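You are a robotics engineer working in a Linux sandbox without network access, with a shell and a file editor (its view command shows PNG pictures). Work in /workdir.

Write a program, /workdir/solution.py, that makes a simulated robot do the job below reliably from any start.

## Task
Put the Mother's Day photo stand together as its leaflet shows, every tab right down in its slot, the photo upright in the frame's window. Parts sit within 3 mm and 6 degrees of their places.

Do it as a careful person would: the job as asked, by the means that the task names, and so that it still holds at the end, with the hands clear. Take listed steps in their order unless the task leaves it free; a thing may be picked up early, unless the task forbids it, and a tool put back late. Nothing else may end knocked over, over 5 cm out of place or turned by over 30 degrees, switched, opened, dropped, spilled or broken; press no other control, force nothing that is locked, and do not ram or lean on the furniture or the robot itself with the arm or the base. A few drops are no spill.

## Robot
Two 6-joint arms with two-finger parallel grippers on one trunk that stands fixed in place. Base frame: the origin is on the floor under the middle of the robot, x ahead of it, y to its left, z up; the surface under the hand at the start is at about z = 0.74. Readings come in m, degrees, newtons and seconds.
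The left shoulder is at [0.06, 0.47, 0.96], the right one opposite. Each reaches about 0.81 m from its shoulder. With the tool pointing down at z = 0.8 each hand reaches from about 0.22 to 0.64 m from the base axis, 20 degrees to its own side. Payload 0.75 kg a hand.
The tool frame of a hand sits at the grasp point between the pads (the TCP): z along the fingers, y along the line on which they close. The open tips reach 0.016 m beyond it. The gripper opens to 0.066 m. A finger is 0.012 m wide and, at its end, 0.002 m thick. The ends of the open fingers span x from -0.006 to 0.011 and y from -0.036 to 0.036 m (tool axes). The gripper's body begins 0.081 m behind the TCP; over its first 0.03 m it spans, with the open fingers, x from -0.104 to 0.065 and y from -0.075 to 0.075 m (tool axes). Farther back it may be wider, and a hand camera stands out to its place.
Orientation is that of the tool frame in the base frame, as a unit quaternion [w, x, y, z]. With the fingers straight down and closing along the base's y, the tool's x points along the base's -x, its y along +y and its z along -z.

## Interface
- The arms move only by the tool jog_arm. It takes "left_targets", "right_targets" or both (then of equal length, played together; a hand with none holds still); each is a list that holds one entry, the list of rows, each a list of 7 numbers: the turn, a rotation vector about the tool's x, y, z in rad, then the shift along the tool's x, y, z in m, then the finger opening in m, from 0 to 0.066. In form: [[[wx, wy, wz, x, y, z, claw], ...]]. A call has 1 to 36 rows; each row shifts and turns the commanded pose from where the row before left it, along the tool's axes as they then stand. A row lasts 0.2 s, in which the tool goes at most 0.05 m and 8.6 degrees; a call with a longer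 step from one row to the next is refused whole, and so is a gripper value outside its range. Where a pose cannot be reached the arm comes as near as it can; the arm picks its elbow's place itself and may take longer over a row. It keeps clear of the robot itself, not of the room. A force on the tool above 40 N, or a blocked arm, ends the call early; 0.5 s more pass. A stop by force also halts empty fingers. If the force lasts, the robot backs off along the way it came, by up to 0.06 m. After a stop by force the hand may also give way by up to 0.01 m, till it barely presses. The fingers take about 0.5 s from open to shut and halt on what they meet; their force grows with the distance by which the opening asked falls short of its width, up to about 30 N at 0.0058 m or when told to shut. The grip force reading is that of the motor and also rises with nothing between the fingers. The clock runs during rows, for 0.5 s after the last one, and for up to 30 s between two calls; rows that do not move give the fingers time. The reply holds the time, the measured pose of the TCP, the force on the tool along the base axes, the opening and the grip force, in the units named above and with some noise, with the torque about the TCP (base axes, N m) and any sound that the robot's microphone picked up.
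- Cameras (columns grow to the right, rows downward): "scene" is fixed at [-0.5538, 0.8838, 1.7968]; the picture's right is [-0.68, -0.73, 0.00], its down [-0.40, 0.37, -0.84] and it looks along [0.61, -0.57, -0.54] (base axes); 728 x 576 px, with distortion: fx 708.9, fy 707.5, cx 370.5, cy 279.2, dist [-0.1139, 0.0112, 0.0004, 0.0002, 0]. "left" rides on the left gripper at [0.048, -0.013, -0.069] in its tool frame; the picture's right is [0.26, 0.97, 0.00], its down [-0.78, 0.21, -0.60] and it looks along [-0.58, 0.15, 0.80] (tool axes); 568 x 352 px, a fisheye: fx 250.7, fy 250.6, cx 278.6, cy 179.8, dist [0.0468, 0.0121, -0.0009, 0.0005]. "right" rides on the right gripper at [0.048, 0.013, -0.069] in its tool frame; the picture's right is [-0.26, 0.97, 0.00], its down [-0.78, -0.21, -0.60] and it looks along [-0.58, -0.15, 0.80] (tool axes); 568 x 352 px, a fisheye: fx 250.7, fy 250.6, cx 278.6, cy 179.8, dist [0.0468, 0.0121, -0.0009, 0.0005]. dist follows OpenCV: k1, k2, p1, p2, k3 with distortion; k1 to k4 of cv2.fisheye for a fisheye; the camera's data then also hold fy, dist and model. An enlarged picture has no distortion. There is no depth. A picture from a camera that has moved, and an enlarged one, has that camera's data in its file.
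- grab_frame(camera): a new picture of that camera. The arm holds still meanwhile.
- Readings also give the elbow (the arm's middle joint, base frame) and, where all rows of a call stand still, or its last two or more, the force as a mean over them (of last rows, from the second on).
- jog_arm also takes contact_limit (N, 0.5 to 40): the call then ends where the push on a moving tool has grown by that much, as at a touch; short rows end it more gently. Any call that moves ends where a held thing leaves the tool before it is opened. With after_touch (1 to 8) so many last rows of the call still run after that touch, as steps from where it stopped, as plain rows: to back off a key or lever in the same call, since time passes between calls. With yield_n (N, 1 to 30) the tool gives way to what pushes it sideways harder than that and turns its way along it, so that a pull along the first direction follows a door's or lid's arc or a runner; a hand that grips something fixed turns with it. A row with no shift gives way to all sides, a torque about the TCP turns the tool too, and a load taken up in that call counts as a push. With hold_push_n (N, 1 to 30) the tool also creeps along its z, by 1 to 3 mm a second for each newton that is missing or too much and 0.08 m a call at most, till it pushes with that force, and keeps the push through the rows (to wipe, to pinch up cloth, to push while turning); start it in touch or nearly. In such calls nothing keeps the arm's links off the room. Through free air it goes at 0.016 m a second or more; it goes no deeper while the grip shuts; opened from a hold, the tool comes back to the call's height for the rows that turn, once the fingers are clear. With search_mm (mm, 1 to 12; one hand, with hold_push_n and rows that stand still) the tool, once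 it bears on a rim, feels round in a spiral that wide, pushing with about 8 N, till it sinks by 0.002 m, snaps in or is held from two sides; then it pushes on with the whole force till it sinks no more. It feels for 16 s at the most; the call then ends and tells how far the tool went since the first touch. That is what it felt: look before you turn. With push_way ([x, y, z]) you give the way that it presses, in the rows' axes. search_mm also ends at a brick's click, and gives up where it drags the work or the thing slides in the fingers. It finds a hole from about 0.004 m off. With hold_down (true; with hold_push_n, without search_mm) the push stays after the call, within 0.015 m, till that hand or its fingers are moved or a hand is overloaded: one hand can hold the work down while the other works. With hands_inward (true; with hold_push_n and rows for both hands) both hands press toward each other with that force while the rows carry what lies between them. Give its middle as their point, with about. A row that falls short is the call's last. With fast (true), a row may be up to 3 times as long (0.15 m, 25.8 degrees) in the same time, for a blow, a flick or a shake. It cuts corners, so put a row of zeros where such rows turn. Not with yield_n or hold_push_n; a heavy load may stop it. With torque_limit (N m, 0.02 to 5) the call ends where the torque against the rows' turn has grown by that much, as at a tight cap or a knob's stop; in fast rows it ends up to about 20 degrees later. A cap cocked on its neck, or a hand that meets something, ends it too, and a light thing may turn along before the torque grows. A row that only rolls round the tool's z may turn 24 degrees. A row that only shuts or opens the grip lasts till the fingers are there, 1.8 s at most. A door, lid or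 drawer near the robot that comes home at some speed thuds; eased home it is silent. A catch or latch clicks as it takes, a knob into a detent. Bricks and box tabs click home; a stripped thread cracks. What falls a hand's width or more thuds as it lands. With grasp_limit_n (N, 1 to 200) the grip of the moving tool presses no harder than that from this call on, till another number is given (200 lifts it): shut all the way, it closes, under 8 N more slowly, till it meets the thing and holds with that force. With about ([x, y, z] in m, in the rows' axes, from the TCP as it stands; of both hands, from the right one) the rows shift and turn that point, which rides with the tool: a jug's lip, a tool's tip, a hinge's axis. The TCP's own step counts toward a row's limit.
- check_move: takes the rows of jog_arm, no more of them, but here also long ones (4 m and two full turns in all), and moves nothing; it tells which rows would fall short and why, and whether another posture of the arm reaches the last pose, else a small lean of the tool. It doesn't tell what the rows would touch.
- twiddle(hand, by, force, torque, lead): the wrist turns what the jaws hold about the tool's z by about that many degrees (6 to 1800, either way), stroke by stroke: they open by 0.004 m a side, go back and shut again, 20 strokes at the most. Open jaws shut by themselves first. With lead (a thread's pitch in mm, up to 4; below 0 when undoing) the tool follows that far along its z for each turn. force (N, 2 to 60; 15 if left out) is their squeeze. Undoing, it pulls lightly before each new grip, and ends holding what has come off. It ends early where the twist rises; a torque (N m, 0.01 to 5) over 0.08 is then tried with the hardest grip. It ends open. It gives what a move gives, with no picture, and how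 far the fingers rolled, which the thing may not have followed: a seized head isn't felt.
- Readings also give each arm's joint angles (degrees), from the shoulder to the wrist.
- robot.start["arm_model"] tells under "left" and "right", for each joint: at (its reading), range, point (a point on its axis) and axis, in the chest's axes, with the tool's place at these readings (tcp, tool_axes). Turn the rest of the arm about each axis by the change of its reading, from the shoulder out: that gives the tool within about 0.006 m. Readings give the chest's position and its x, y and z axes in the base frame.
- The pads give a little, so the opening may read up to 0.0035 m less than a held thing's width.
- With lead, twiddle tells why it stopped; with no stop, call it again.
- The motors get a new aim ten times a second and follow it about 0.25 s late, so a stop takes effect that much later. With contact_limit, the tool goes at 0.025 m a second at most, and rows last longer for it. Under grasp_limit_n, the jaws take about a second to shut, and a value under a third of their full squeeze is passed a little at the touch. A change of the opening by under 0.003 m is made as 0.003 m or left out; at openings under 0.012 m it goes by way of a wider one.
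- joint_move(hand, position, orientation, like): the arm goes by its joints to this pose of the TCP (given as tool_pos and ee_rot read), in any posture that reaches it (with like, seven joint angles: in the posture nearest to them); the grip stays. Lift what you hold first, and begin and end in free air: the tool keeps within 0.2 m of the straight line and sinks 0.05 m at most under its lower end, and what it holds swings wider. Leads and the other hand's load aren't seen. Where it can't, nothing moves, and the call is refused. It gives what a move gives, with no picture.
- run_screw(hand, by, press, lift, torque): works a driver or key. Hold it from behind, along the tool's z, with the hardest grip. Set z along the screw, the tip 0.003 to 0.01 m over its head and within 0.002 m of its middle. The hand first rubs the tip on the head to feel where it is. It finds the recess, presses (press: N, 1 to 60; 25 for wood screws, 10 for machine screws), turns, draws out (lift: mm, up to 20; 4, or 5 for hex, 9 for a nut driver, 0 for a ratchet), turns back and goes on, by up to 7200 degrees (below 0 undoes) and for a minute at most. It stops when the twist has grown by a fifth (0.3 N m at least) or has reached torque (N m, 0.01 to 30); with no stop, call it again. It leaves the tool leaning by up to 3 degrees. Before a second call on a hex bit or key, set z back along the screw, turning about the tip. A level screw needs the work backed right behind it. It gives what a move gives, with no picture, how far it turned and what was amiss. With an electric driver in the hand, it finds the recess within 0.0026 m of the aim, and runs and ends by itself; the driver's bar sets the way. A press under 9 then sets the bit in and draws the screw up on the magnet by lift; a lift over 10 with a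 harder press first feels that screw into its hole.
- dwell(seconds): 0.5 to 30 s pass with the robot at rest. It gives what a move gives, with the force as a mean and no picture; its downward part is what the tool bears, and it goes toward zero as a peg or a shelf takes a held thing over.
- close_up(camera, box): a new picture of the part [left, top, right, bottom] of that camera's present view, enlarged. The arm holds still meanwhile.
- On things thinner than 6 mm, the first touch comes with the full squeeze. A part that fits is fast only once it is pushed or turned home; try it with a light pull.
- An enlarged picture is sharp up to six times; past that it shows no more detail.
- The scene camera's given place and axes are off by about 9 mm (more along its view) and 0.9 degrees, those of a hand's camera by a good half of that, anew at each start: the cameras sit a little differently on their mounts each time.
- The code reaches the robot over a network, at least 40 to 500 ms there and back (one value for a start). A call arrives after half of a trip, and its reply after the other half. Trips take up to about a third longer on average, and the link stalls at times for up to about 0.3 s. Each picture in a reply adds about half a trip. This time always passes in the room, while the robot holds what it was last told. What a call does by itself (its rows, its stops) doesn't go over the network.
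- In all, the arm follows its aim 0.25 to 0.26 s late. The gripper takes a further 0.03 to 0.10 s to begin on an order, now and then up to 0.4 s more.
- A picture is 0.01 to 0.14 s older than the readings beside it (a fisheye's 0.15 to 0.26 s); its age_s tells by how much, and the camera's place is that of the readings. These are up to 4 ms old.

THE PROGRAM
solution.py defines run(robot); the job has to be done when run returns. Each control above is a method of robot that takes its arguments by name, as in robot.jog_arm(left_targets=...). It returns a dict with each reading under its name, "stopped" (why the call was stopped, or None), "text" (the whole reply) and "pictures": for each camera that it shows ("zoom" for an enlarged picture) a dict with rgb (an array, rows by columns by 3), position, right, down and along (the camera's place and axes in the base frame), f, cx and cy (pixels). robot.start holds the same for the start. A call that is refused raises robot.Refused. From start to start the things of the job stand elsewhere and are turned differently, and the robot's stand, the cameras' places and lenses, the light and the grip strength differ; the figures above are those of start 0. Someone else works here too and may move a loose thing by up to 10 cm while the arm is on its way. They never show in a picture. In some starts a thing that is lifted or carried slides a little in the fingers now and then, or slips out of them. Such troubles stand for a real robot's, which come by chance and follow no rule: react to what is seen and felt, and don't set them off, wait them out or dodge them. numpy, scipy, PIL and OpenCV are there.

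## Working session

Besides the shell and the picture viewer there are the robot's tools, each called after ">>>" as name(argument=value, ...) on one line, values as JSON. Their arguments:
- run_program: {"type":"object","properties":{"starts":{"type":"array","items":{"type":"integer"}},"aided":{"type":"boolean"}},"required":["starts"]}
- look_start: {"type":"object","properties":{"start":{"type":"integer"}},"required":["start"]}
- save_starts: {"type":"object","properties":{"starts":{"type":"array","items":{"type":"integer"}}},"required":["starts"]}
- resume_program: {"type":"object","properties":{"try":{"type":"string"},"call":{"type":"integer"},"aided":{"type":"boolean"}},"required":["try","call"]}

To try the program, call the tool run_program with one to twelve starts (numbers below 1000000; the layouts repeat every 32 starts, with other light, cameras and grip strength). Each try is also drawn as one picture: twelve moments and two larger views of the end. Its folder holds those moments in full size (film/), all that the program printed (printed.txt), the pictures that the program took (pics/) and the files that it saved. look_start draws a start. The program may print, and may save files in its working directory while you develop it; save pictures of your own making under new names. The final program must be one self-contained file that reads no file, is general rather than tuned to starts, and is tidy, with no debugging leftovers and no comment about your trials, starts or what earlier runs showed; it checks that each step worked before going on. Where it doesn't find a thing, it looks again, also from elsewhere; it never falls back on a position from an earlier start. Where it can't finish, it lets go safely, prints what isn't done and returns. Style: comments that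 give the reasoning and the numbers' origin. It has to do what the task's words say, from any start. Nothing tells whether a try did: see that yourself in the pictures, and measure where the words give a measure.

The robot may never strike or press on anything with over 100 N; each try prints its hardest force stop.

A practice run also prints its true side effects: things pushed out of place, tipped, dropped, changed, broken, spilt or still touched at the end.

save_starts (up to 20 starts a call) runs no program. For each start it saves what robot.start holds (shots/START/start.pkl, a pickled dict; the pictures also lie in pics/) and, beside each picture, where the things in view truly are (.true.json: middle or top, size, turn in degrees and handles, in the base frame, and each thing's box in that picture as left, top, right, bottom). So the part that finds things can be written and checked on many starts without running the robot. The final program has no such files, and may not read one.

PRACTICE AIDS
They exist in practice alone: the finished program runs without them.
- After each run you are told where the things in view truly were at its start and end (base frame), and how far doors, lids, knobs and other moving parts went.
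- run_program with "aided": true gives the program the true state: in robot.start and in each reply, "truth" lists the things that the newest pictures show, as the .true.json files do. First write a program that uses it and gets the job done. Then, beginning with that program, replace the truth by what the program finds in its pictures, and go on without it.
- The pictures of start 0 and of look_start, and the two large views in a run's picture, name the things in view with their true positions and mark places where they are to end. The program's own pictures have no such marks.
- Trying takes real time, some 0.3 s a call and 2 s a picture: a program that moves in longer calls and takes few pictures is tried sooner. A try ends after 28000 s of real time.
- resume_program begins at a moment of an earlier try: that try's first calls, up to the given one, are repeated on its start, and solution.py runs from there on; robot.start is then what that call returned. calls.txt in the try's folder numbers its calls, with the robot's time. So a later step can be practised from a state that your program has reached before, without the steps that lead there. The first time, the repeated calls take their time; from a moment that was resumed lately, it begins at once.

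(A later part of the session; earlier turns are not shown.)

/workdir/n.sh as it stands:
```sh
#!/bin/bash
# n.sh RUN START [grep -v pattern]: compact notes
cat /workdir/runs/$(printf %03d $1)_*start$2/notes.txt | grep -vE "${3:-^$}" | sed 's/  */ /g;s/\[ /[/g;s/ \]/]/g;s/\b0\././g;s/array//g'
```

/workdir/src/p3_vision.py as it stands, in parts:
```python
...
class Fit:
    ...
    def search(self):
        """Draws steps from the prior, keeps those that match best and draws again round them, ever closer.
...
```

>>> run_program(starts=[5,8,9,10,13,15,16,22,23,26,27,29], aided=true)

```text
start 5: the program ran to its end; ended at 2548 s after 905 calls; force stops 0; side effects: none; picture: runs/030_start5/film.png
truly, at the start (base frame, m): pocket frame middle [0.587, 0.259, 0.831], turned -90.0 degrees; mounted photo middle [0.504, 0.259, 0.81], turned -90.0 degrees; heart crest middle [0.417, 0.259, 0.779], turned -90.0 degrees; sloping strut middle [0.571, -0.341, 0.799], turned -90.0 degrees; navy dress form middle [0.587, -0.241, 0.84], turned -90.0 degrees; little sun hat middle [0.303, 0.234, 0.757], turned -132.0 degrees; letter m middle [0.497, -0.206, 0.772], turned -90.0 degrees; letter o middle [0.497, -0.336, 0.773], turned -90.0 degrees; letter m middle [0.497, -0.271, 0.772], turned -90.0 degrees; matchbox planter middle [0.405, 0.066, 0.763], turned -166.0 degrees; short paper rose middle [0.618, -0.089, 0.758], turned -83.0 degrees; short paper rose middle [0.672, -0.35, 0.749], turned 149.0 degrees; tall paper rose middle [0.424, -0.166, 0.755], turned 58.0 degrees; photo stand project board middle [0.462, -0.006, 0.753], turned -90.0 degrees; slotted base middle [0.502, -0.006, 0.759], turned -90.0 degrees; photo stand leaflet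 middle [0.77, -0.007, 0.873], turned -94.0 degrees
truly, at the end (base frame, m): pocket frame middle [0.515, 0.049, 0.838], turned -91.0 degrees; mounted photo middle [0.515, 0.049, 0.845], turned -91.0 degrees; heart crest middle [0.515, 0.05, 0.935], turned -91.0 degrees; sloping strut middle [0.541, 0.049, 0.805], turned -91.0 degrees; navy dress form middle [0.527, -0.065, 0.847], turned -91.0 degrees; little sun hat middle [0.528, -0.066, 0.935], turned -49.0 degrees; letter m middle [0.472, 0.014, 0.779], turned -91.0 degrees; letter o middle [0.472, 0.051, 0.779], turned -91.0 degrees; letter m middle [0.473, 0.088, 0.779], turned -91.0 degrees; matchbox planter middle [0.474, -0.092, 0.777], turned -91.0 degrees; short paper rose middle [0.475, -0.075, 0.797], turned 119.0 degrees; short paper rose middle [0.473, -0.108, 0.797], turned 80.0 degrees; tall paper rose middle [0.474, -0.092, 0.808], turned 149.0 degrees
The photo stand is put together.
905 calls 4792 s, cpu 188

start 8: the program ran to its end; ended at 1950 s after 687 calls; force stops 0; side effects: none; picture: runs/030_start8/film.png
truly, at the start (base frame, m): pocket frame middle [0.587, 0.259, 0.831], turned -90.0 degrees; mounted photo middle [0.504, 0.259, 0.81], turned -90.0 degrees; heart crest middle [0.417, 0.259, 0.779], turned -90.0 degrees; sloping strut middle [0.571, -0.341, 0.799], turned -90.0 degrees; navy dress form middle [0.587, -0.241, 0.84], turned -90.0 degrees; little sun hat middle [0.405, -0.041, 0.757], turned -177.0 degrees; letter m middle [0.497, -0.206, 0.772], turned -90.0 degrees; letter o middle [0.497, -0.336, 0.773], turned -90.0 degrees; letter m middle [0.497, -0.271, 0.772], turned -90.0 degrees; matchbox planter middle [0.315, -0.119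, 0.763], turned 161.0 degrees; short paper rose middle [0.352, 0.05, 0.758], turned 113.0 degrees; short paper rose middle [0.379, -0.356, 0.758], turned -146.0 degrees; tall paper rose middle [0.581, -0.391, 0.751], turned -118.0 degrees; photo stand project board middle [0.462, -0.006, 0.753], turned -90.0 degrees; slotted base middle [0.502, -0.006, 0.759], turned -90.0 degrees; photo stand leaflet middle [0.759, -0.032, 0.873], turned -92.0 degrees
truly, at the end (base frame, m): pocket frame middle [0.516, 0.053, 0.838], turned -90.0 degrees; mounted photo middle [0.516, 0.052, 0.845], turned -90.0 degrees; heart crest middle [0.516, 0.052, 0.935], turned -89.0 degrees; sloping strut middle [0.542, 0.053, 0.805], turned -90.0 degrees; navy dress form middle [0.531, -0.062, 0.847], turned -90.0 degrees; little sun hat middle [0.531, -0.062, 0.935], turned 140.0 degrees; letter m middle [0.473, 0.017, 0.779], turned -90.0 degrees; letter o middle [0.474, 0.054, 0.779], turned -90.0 degrees; letter m middle [0.474, 0.09, 0.779], turned -90.0 degrees; matchbox planter middle [0.478, -0.089, 0.777], turned 90.0 degrees; short paper rose middle [0.478, -0.073, 0.797], turned 45.0 degrees; short paper rose middle [0.477, -0.106, 0.797], turned -179.0 degrees; tall paper rose middle [0.479, -0.089, 0.808], turned -91.0 degrees
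The photo stand is put together.
687 calls 3765 s, cpu 144

start 9: the program ran to its end; ended at 2430 s after 867 calls; force stops 0; side effects: none; picture: runs/030_start9/film.png
truly, at the start (base frame, m): pocket frame middle [0.637, 0.259, 0.831], turned -90.0 degrees; mounted photo middle [0.554, 0.259, 0.81], turned -90.0 degrees; heart crest middle [0.467, 0.259, 0.779], turned -90.0 degrees; sloping strut middle [0.621, -0.341, 0.799], turned -90.0 degrees; navy dress form middle [0.637, -0.241, 0.84], turned -90.0 degrees; little sun hat middle [0.349, 0.005, 0.757], turned 69.0 degrees; letter m middle [0.547, -0.206, 0.772], turned -90.0 degrees; letter o middle [0.547, -0.336, 0.773], turned -90.0 degrees; letter m middle [0.547, -0.271, 0.772], turned -90.0 degrees; matchbox planter middle [0.356, -0.214, 0.763], turned -145.0 degrees; short paper rose middle [0.323, -0.094, 0.765], turned 11.0 degrees; short paper rose middle [0.449, -0.162, 0.758], turned -130.0 degrees; tall paper rose middle [0.491, -0.18, 0.755], turned 47.0 degrees; photo stand project board middle [0.512, -0.006, 0.753], turned -90.0 degrees; slotted base middle [0.552, -0.006, 0.759], turned -90.0 degrees
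truly, at the end (base frame, m): pocket frame middle [0.537, 0.043, 0.838], turned -89.0 degrees; mounted photo middle [0.538, 0.043, 0.845], turned -89.0 degrees; heart crest middle [0.537, 0.042, 0.935], turned -89.0 degrees; sloping strut middle [0.563, 0.044, 0.805], turned -89.0 degrees; navy dress form middle [0.554, -0.071, 0.847], turned -89.0 degrees; little sun hat middle [0.554, -0.071, 0.935], turned 15.0 degrees; letter m middle [0.495, 0.007, 0.779], turned -89.0 degrees; letter o middle [0.494, 0.044, 0.779], turned -89.0 degrees; letter m middle [0.494, 0.081, 0.779], turned -89.0 degrees; matchbox planter middle [0.501, -0.099, 0.777], turned 91.0 degrees; short paper rose middle [0.501, -0.116, 0.797], turned 148.0 degrees; short paper rose middle [0.501, -0.083, 0.797], turned 149.0 degrees; tall paper rose middle [0.5, -0.1, 0.808], turned 120.0 degrees; cardboard base middle [0.654, 0.468, 0.745], turned 94.0 degrees
The photo stand is put together.
867 calls 5640 s, cpu 188

start 10: the program ran to its end; ended at 1894 s after 677 calls; force stops 0; side effects: none; picture: runs/030_start10/film.png
truly, at the start (base frame, m): pocket frame middle [0.487, 0.259, 0.831], turned -90.0 degrees; mounted photo middle [0.404, 0.259, 0.81], turned -90.0 degrees; heart crest middle [0.317, 0.259, 0.779], turned -90.0 degrees; sloping strut middle [0.471, -0.341, 0.799], turned -90.0 degrees; navy dress form middle [0.487, -0.241, 0.84], turned -90.0 degrees; little sun hat middle [0.329, -0.172, 0.758], turned -94.0 degrees; letter m middle [0.397, -0.206, 0.772], turned -90.0 degrees; letter o middle [0.397, -0.336, 0.773], turned -90.0 degrees; letter m middle [0.397, -0.271, 0.772], turned -90.0 degrees; matchbox planter middle [0.503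, -0.059, 0.763], turned -129.0 degrees; short paper rose middle [0.494, -0.175, 0.758], turned 67.0 degrees; short paper rose middle [0.452, -0.262, 0.758], turned -141.0 degrees; tall paper rose middle [0.348, -0.247, 0.755], turned 10.0 degrees; slotted base middle [0.402, -0.006, 0.759], turned -90.0 degrees; photo stand project board middle [0.362, -0.006, 0.753], turned -90.0 degrees; photo stand leaflet middle [0.675, -0.069, 0.873], turned -90.0 degrees
truly, at the end (base frame, m): pocket frame middle [0.413, 0.05, 0.838], turned -90.0 degrees; mounted photo middle [0.413, 0.049, 0.845], turned -90.0 degrees; heart crest middle [0.413, 0.05, 0.935], turned -90.0 degrees; navy dress form middle [0.426, -0.065, 0.847], turned -90.0 degrees; little sun hat middle [0.426, -0.064, 0.935], turned -84.0 degrees; letter m middle [0.369, 0.015, 0.779], turned -90.0 degrees; letter o middle [0.369, 0.052, 0.779], turned -91.0 degrees; letter m middle [0.37, 0.089, 0.779], turned -90.0 degrees; matchbox planter middle [0.373, -0.092, 0.777], turned -90.0 degrees; short paper rose middle [0.373, -0.108, 0.797], turned 74.0 degrees; short paper rose middle [0.373, -0.075, 0.797], turned 165.0 degrees; tall paper rose middle [0.373, -0.092, 0.808], turned -165.0 degrees; cardboard base middle [0.573, 0.511, 0.745], turned 98.0 degrees
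The photo stand is put together.
677 calls 3675 s, cpu 147

start 13: the program ran to its end; ended at 2272 s after 851 calls; force stops 0; side effects: none; picture: runs/030_start13/film.png
truly, at the start (base frame, m): pocket frame middle [0.587, 0.259, 0.831], turned -90.0 degrees; mounted photo middle [0.504, 0.259, 0.81], turned -90.0 degrees; heart crest middle [0.417, 0.259, 0.779], turned -90.0 degrees; sloping strut middle [0.571, -0.341, 0.799], turned -90.0 degrees; navy dress form middle [0.587, -0.241, 0.84], turned -90.0 degrees; little sun hat middle [0.284, -0.156, 0.755], turned 104.0 degrees; letter m middle [0.497, -0.206, 0.772], turned -90.0 degrees; letter o middle [0.497, -0.336, 0.773], turned -90.0 degrees; letter m middle [0.497, -0.271, 0.772], turned -90.0 degrees; matchbox planter middle [0.366, 0.199, 0.763], turned 179.0 degrees; short paper rose middle [0.45, -0.374, 0.758], turned -89.0 degrees; short paper rose middle [0.471, -0.168, 0.758], turned -179.0 degrees; tall paper rose middle [0.386, -0.348, 0.755], turned 29.0 degrees; photo stand project board middle [0.462, -0.006, 0.753], turned -90.0 degrees; slotted base middle [0.502, -0.006, 0.759], turned -90.0 degrees; photo stand leaflet middle [0.767, 0.015, 0.873], turned -91.0 degrees
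truly, at the end (base frame, m): pocket frame middle [0.512, 0.05, 0.838], turned -90.0 degrees; mounted photo middle [0.512, 0.05, 0.845], turned -90.0 degrees; heart crest middle [0.512, 0.048, 0.935], turned -90.0 degrees; sloping strut middle [0.537, 0.049, 0.805], turned -89.0 degrees; navy dress form middle [0.526, -0.065, 0.847], turned -90.0 degrees; little sun hat middle [0.526, -0.066, 0.935], turned -26.0 degrees; letter m middle [0.469, 0.013, 0.779], turned -90.0 degrees; letter o middle [0.469, 0.05, 0.779], turned -90.0 degrees; letter m middle [0.469, 0.087, 0.779], turned -90.0 degrees; matchbox planter middle [0.474, -0.093, 0.777], turned 90.0 degrees; short paper rose middle [0.473, -0.076, 0.797], turned 150.0 degrees; short paper rose middle [0.474, -0.11, 0.797], turned 151.0 degrees; tall paper rose middle [0.475, -0.091, 0.808], turned 90.0 degrees
The photo stand is put together.
851 calls 4464 s, cpu 166

start 15: the program ran to its end; ended at 3258 s after 1161 calls; force stops 1, the hardest at 40 N; side effects: none; picture: runs/030_start15/film.png
truly, at the start (base frame, m): pocket frame middle [0.587, 0.259, 0.831], turned -90.0 degrees; mounted photo middle [0.504, 0.259, 0.81], turned -90.0 degrees; heart crest middle [0.417, 0.259, 0.779], turned -90.0 degrees; sloping strut middle [0.571, -0.341, 0.799], turned -90.0 degrees; navy dress form middle [0.587, -0.241, 0.84], turned -90.0 degrees; little sun hat middle [0.401, 0.06, 0.757], turned -53.0 degrees; letter m middle [0.497, -0.206, 0.772], turned -90.0 degrees; letter o middle [0.497, -0.336, 0.773], turned -90.0 degrees; letter m middle [0.497, -0.271, 0.772], turned -90.0 degrees; matchbox planter middle [0.302, -0.07, 0.763], turned -162.0 degrees; short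 paper rose middle [0.593, -0.128, 0.758], turned -34.0 degrees; short paper rose middle [0.635, -0.304, 0.753], turned -60.0 degrees; tall paper rose middle [0.641, -0.227, 0.746], turned -28.0 degrees; photo stand project board middle [0.462, -0.006, 0.753], turned -90.0 degrees; slotted base middle [0.502, -0.006, 0.759], turned -90.0 degrees; photo stand leaflet middle [0.767, 0.072, 0.873], turned -85.0 degrees
truly, at the end (base frame, m): pocket frame middle [0.51, 0.051, 0.838], turned -90.0 degrees; mounted photo middle [0.509, 0.051, 0.845], turned -90.0 degrees; heart crest middle [0.51, 0.051, 0.935], turned -90.0 degrees; sloping strut middle [0.535, 0.051, 0.805], turned -90.0 degrees; navy dress form middle [0.523, -0.064, 0.847], turned -90.0 degrees; little sun hat middle [0.524, -0.064, 0.935], turned -62.0 degrees; letter m middle [0.467, 0.015, 0.779], turned -90.0 degrees; letter o middle [0.467, 0.052, 0.779], turned -90.0 degrees; letter m middle [0.467, 0.089, 0.779], turned -90.0 degrees; matchbox planter middle [0.47, -0.091, 0.777], turned 90.0 degrees; short paper rose middle [0.471, -0.073, 0.797], turned 150.0 degrees; short paper rose middle [0.47, -0.108, 0.797], turned 149.0 degrees; tall paper rose middle [0.469, -0.092, 0.808], turned -60.0 degrees; slotted base middle [0.502, -0.004, 0.759], turned -90.0 degrees; photo stand project board middle [0.462, -0.006, 0.753], turned -90.0 degrees; photo stand leaflet middle [0.767, 0.072, 0.873], turned -85.0 degrees
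(LOG) > 1150: raise SystemError('too long')
                        ^^^^^^^^^^^^^^^^^^^^^^^^^^^^^
SystemError: too long

1161 calls 5519 s, cpu 351

start 16: the program ran to its end; ended at 2403 s after 811 calls; force stops 0; side effects: none; picture: runs/030_start16/film.png
truly, at the start (base frame, m): pocket frame middle [0.637, 0.259, 0.831], turned -90.0 degrees; mounted photo middle [0.554, 0.259, 0.81], turned -90.0 degrees; heart crest middle [0.467, 0.259, 0.779], turned -90.0 degrees; sloping strut middle [0.621, -0.341, 0.799], turned -90.0 degrees; navy dress form middle [0.637, -0.241, 0.84], turned -90.0 degrees; little sun hat middle [0.346, 0.053, 0.757], turned -53.0 degrees; letter m middle [0.547, -0.206, 0.772], turned -90.0 degrees; letter o middle [0.547, -0.336, 0.773], turned -90.0 degrees; letter m middle [0.547, -0.271, 0.772], turned -90.0 degrees; matchbox planter middle [0.424, -0.361, 0.763], turned -97.0 degrees; short paper rose middle [0.498, -0.339, 0.775], turned -77.0 degrees; short paper rose middle [0.399, -0.243, 0.758], turned 148.0 degrees; tall paper rose middle [0.398, -0.177, 0.755], turned 21.0 degrees; photo stand project board middle [0.512, -0.006, 0.753], turned -90.0 degrees; slotted base middle [0.552, -0.006, 0.759], turned -90.0 degrees
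truly, at the end (base frame, m): pocket frame middle [0.542, 0.027, 0.838], turned -90.0 degrees; mounted photo middle [0.542, 0.027, 0.845], turned -90.0 degrees; heart crest middle [0.542, 0.027, 0.935], turned -90.0 degrees; navy dress form middle [0.557, -0.088, 0.847], turned -90.0 degrees; little sun hat middle [0.557, -0.088, 0.935], turned -29.0 degrees; letter m middle [0.5, -0.009, 0.779], turned -90.0 degrees; letter o middle [0.499, 0.028, 0.779], turned -90.0 degrees; letter m middle [0.499, 0.065, 0.779], turned -90.0 degrees; matchbox planter middle [0.504, -0.116, 0.777], turned -90.0 degrees; short paper rose middle [0.503, -0.132, 0.797], turned 165.0 degrees; short paper rose middle [0.504, -0.099, 0.797], turned 31.0 degrees; tall paper rose middle [0.503, -0.117, 0.808], turned -179.0 degrees; cardboard base middle [0.63, 0.494, 0.745], turned 74.0 degrees
The photo stand is put together.
811 calls 4358 s, cpu 184

start 22: the program ran to its end; ended at 1915 s after 699 calls; force stops 0; side effects: none; picture: runs/030_start22/film.png
truly, at the start (base frame, m): pocket frame middle [0.637, 0.159, 0.831], turned -90.0 degrees; mounted photo middle [0.554, 0.159, 0.81], turned -90.0 degrees; heart crest middle [0.467, 0.159, 0.779], turned -90.0 degrees; sloping strut middle [0.621, -0.441, 0.799], turned -90.0 degrees; navy dress form middle [0.637, -0.341, 0.84], turned -90.0 degrees; little sun hat middle [0.368, -0.001, 0.757], turned 99.0 degrees; letter m middle [0.547, -0.306, 0.772], turned -90.0 degrees; letter o middle [0.547, -0.436, 0.773], turned -90.0 degrees; letter m middle [0.547, -0.371, 0.772], turned -90.0 degrees; matchbox planter middle [0.399, -0.377, 0.763], turned -109.0 degrees; short paper rose middle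 [0.372, -0.19, 0.774], turned 52.0 degrees; short paper rose middle [0.497, -0.356, 0.758], turned 13.0 degrees; tall paper rose middle [0.399, -0.174, 0.755], turned -126.0 degrees; photo stand project board middle [0.512, -0.106, 0.753], turned -90.0 degrees; slotted base middle [0.552, -0.106, 0.759], turned -90.0 degrees
truly, at the end (base frame, m): pocket frame middle [0.561, -0.05, 0.838], turned -90.0 degrees; mounted photo middle [0.56, -0.051, 0.845], turned -90.0 degrees; heart crest middle [0.561, -0.049, 0.935], turned -90.0 degrees; navy dress form middle [0.575, -0.165, 0.847], turned -90.0 degrees; little sun hat middle [0.575, -0.165, 0.935], turned 41.0 degrees; letter m middle [0.518, -0.086, 0.779], turned -90.0 degrees; letter o middle [0.518, -0.049, 0.779], turned -91.0 degrees; letter m middle [0.518, -0.012, 0.779], turned -90.0 degrees; matchbox planter middle [0.522, -0.192, 0.777], turned 90.0 degrees; short paper rose middle [0.522, -0.176, 0.797], turned 180.0 degrees; short paper rose middle [0.521, -0.209, 0.797], turned 165.0 degrees; tall paper rose middle [0.52, -0.194, 0.808], turned 135.0 degrees
The photo stand is put together.
699 calls 3933 s, cpu 150

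start 23: the program ran to its end; ended at 3180 s after 1103 calls; force stops 0; side effects: none; picture: runs/030_start23/film.png
truly, at the start (base frame, m): pocket frame middle [0.587, 0.259, 0.831], turned -90.0 degrees; mounted photo middle [0.504, 0.259, 0.81], turned -90.0 degrees; heart crest middle [0.417, 0.259, 0.779], turned -90.0 degrees; sloping strut middle [0.571, -0.341, 0.799], turned -90.0 degrees; navy dress form middle [0.587, -0.241, 0.84], turned -90.0 degrees; little sun hat middle [0.359, 0.023, 0.757], turned -71.0 degrees; letter m middle [0.497, -0.206, 0.772], turned -90.0 degrees; letter o middle [0.497, -0.336, 0.773], turned -90.0 degrees; letter m middle [0.497, -0.271, 0.772], turned -90.0 degrees; matchbox planter middle [0.311, -0.279, 0.763], turned -91.0 degrees; short paper rose middle [0.482, -0.331, 0.765], turned 180.0 degrees; short paper rose middle [0.616, -0.034, 0.758], turned 154.0 degrees; tall paper rose middle [0.291, -0.161, 0.751], turned -118.0 degrees; photo stand project board middle [0.462, -0.006, 0.753], turned -90.0 degrees; slotted base middle [0.502, -0.006, 0.759], turned -90.0 degrees; photo stand leaflet middle [0.767, 0.034, 0.873], turned -94.0 degrees
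truly, at the end (base frame, m): pocket frame middle [0.516, 0.049, 0.838], turned -91.0 degrees; mounted photo middle [0.516, 0.049, 0.845], turned -91.0 degrees; heart crest middle [0.516, 0.05, 0.935], turned -91.0 degrees; sloping strut middle [0.542, 0.049, 0.805], turned -91.0 degrees; navy dress form middle [0.528, -0.066, 0.847], turned -91.0 degrees; little sun hat middle [0.528, -0.065, 0.935], turned -119.0 degrees; letter m middle [0.473, 0.014, 0.779], turned -91.0 degrees; letter o middle [0.473, 0.051, 0.779], turned -91.0 degrees; letter m middle [0.474, 0.088, 0.779], turned -91.0 degrees; matchbox planter middle [0.475, -0.092, 0.777], turned 89.0 degrees; short paper rose middle [0.476, -0.074, 0.797], turned -163.0 degrees; short paper rose middle [0.628, -0.044, 0.751], turned 110.0 degrees; tall paper rose middle [0.291, -0.161, 0.751], turned -118.0 degrees; cardboard base middle [0.602, 0.486, 0.745], turned 89.0 degrees
Stopped, because no grip was found that brings the second short rose to its place.
Not in place: second short rose, tall rose.
1103 calls 5417 s, cpu 497

start 26: the program ran to its end; ended at 2386 s after 829 calls; force stops 0; side effects: none; picture: runs/030_start26/film.png
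truly, at the start (base frame, m): pocket frame middle [0.537, 0.159, 0.831], turned -90.0 degrees; mounted photo middle [0.454, 0.159, 0.81], turned -90.0 degrees; heart crest middle [0.367, 0.159, 0.779], turned -90.0 degrees; sloping strut middle [0.521, -0.441, 0.799], turned -90.0 degrees; navy dress form middle [0.537, -0.341, 0.84], turned -90.0 degrees; little sun hat middle [0.294, 0.044, 0.757], turned 103.0 degrees; letter m middle [0.447, -0.306, 0.772], turned -90.0 degrees; letter o middle [0.447, -0.436, 0.773], turned -90.0 degrees; letter m middle [0.447, -0.371, 0.772], turned -90.0 degrees; matchbox planter middle [0.508, 0.066, 0.763], turned 12.0 degrees; short paper rose middle [0.39, -0.268, 0.758], turned 174.0 degrees; short paper rose middle [0.363, -0.482, 0.758], turned -115.0 degrees; tall paper rose middle [0.291, -0.487, 0.752], turned -148.0 degrees; slotted base middle [0.452, -0.106, 0.759], turned -90.0 degrees; photo stand project board middle [0.412, -0.106, 0.753], turned -90.0 degrees; photo stand leaflet middle [0.731, -0.174, 0.873], turned -91.0 degrees
truly, at the end (base frame, m): pocket frame middle [0.464, -0.046, 0.838], turned -91.0 degrees; mounted photo middle [0.464, -0.047, 0.845], turned -91.0 degrees; heart crest middle [0.464, -0.047, 0.935], turned -91.0 degrees; sloping strut middle [0.489, -0.046, 0.805], turned -91.0 degrees; navy dress form middle [0.476, -0.161, 0.847], turned -91.0 degrees; little sun hat middle [0.476, -0.161, 0.935], turned 30.0 degrees; letter m middle [0.421, -0.081, 0.779], turned -91.0 degrees; letter o middle [0.421, -0.044, 0.779], turned -91.0 degrees; letter m middle [0.422, -0.007, 0.779], turned -91.0 degrees; matchbox planter middle [0.422, -0.187, 0.777], turned 89.0 degrees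; short paper rose middle [0.423, -0.17, 0.797], turned -177.0 degrees; short paper rose middle [0.422, -0.205, 0.797], turned 163.0 degrees; tall paper rose middle [0.424, -0.188, 0.808], turned -167.0 degrees; cardboard base middle [0.638, 0.4, 0.745], turned 100.0 degrees
The photo stand is put together.
829 calls 4710 s, cpu 165

start 27: the program ran to its end; ended at 2892 s after 1008 calls; force stops 0; side effects: none; picture: runs/030_start27/film.png
truly, at the start (base frame, m): pocket frame middle [0.587, 0.259, 0.831], turned -90.0 degrees; mounted photo middle [0.504, 0.259, 0.81], turned -90.0 degrees; heart crest middle [0.417, 0.259, 0.779], turned -90.0 degrees; sloping strut middle [0.571, -0.341, 0.799], turned -90.0 degrees; navy dress form middle [0.587, -0.241, 0.84], turned -90.0 degrees; little sun hat middle [0.314, 0.013, 0.757], turned -58.0 degrees; letter m middle [0.497, -0.206, 0.772], turned -90.0 degrees; letter o middle [0.497, -0.336, 0.773], turned -90.0 degrees; letter m middle [0.497, -0.271, 0.772], turned -90.0 degrees; matchbox planter middle [0.264, 0.177, 0.752], turned 74.0 degrees; short paper rose middle [0.385, -0.299, 0.758], turned -177.0 degrees; short paper rose middle [0.625, -0.257, 0.758], turned 33.0 degrees; tall paper rose middle [0.614, -0.128, 0.755], turned 152.0 degrees; photo stand project board middle [0.462, -0.006, 0.753], turned -90.0 degrees; slotted base middle [0.502, -0.006, 0.759], turned -90.0 degrees
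truly, at the end (base frame, m): pocket frame middle [0.512, 0.051, 0.838], turned -90.0 degrees; mounted photo middle [0.512, 0.05, 0.845], turned -90.0 degrees; heart crest middle [0.512, 0.052, 0.935], turned -89.0 degrees; sloping strut middle [0.537, 0.051, 0.805], turned -90.0 degrees; navy dress form middle [0.526, -0.064, 0.847], turned -90.0 degrees; little sun hat middle [0.526, -0.063, 0.935], turned -120.0 degrees; letter m middle [0.469, 0.015, 0.779], turned -90.0 degrees; letter o middle [0.469, 0.052, 0.779], turned -90.0 degrees; letter m middle [0.469, 0.089, 0.779], turned -90.0 degrees; matchbox planter middle [0.473, -0.091, 0.777], turned -90.0 degrees; short paper rose middle [0.474, -0.073, 0.797], turned 120.0 degrees; short paper rose middle [0.473, -0.107, 0.797], turned -90.0 degrees; tall paper rose middle [0.472, -0.089, 0.808], turned 105.0 degrees; cardboard base middle [0.53, 0.484, 0.745], turned 71.0 degrees
The photo stand is put together.
1008 calls 5082 s, cpu 228

start 29: the program ran to its end; ended at 2773 s after 1052 calls; force stops 1, the hardest at 41 N; side effects: none; picture: runs/030_start29/film.png
truly, at the start (base frame, m): pocket frame middle [0.587, 0.259, 0.831], turned -90.0 degrees; mounted photo middle [0.504, 0.259, 0.81], turned -90.0 degrees; heart crest middle [0.417, 0.259, 0.779], turned -90.0 degrees; sloping strut middle [0.571, -0.341, 0.799], turned -90.0 degrees; navy dress form middle [0.587, -0.241, 0.84], turned -90.0 degrees; little sun hat middle [0.606, 0.033, 0.757], turned -173.0 degrees; letter m middle [0.497, -0.206, 0.772], turned -90.0 degrees; letter o middle [0.497, -0.336, 0.773], turned -90.0 degrees; letter m middle [0.497, -0.271, 0.772], turned -90.0 degrees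; matchbox planter middle [0.403, 0.124, 0.763], turned -176.0 degrees; short paper rose middle [0.444, -0.26, 0.758], turned 178.0 degrees; short paper rose middle [0.331, -0.306, 0.758], turned -39.0 degrees; tall paper rose middle [0.619, -0.073, 0.754], turned -68.0 degrees; photo stand project board middle [0.462, -0.006, 0.753], turned -90.0 degrees; slotted base middle [0.502, -0.006, 0.759], turned -90.0 degrees
truly, at the end (base frame, m): pocket frame middle [0.511, 0.052, 0.838], turned -90.0 degrees; mounted photo middle [0.512, 0.052, 0.845], turned -90.0 degrees; heart crest middle [0.511, 0.053, 0.935], turned -90.0 degrees; sloping strut middle [0.536, 0.052, 0.805], turned -90.0 degrees; navy dress form middle [0.524, -0.062, 0.847], turned -90.0 degrees; little sun hat middle [0.524, -0.063, 0.935], turned 121.0 degrees; letter m middle [0.468, 0.017, 0.779], turned -90.0 degrees; letter o middle [0.468, 0.054, 0.779], turned -91.0 degrees; letter m middle [0.468, 0.091, 0.779], turned -90.0 degrees; matchbox planter middle [0.471, -0.089, 0.777], turned 90.0 degrees; short paper rose middle [0.47, -0.107, 0.797], turned 148.0 degrees; short paper rose middle [0.47, -0.072, 0.797], turned 165.0 degrees; tall paper rose middle [0.471, -0.088, 0.808], turned 89.0 degrees
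The photo stand is put together.
1052 calls 5295 s, cpu 206
```

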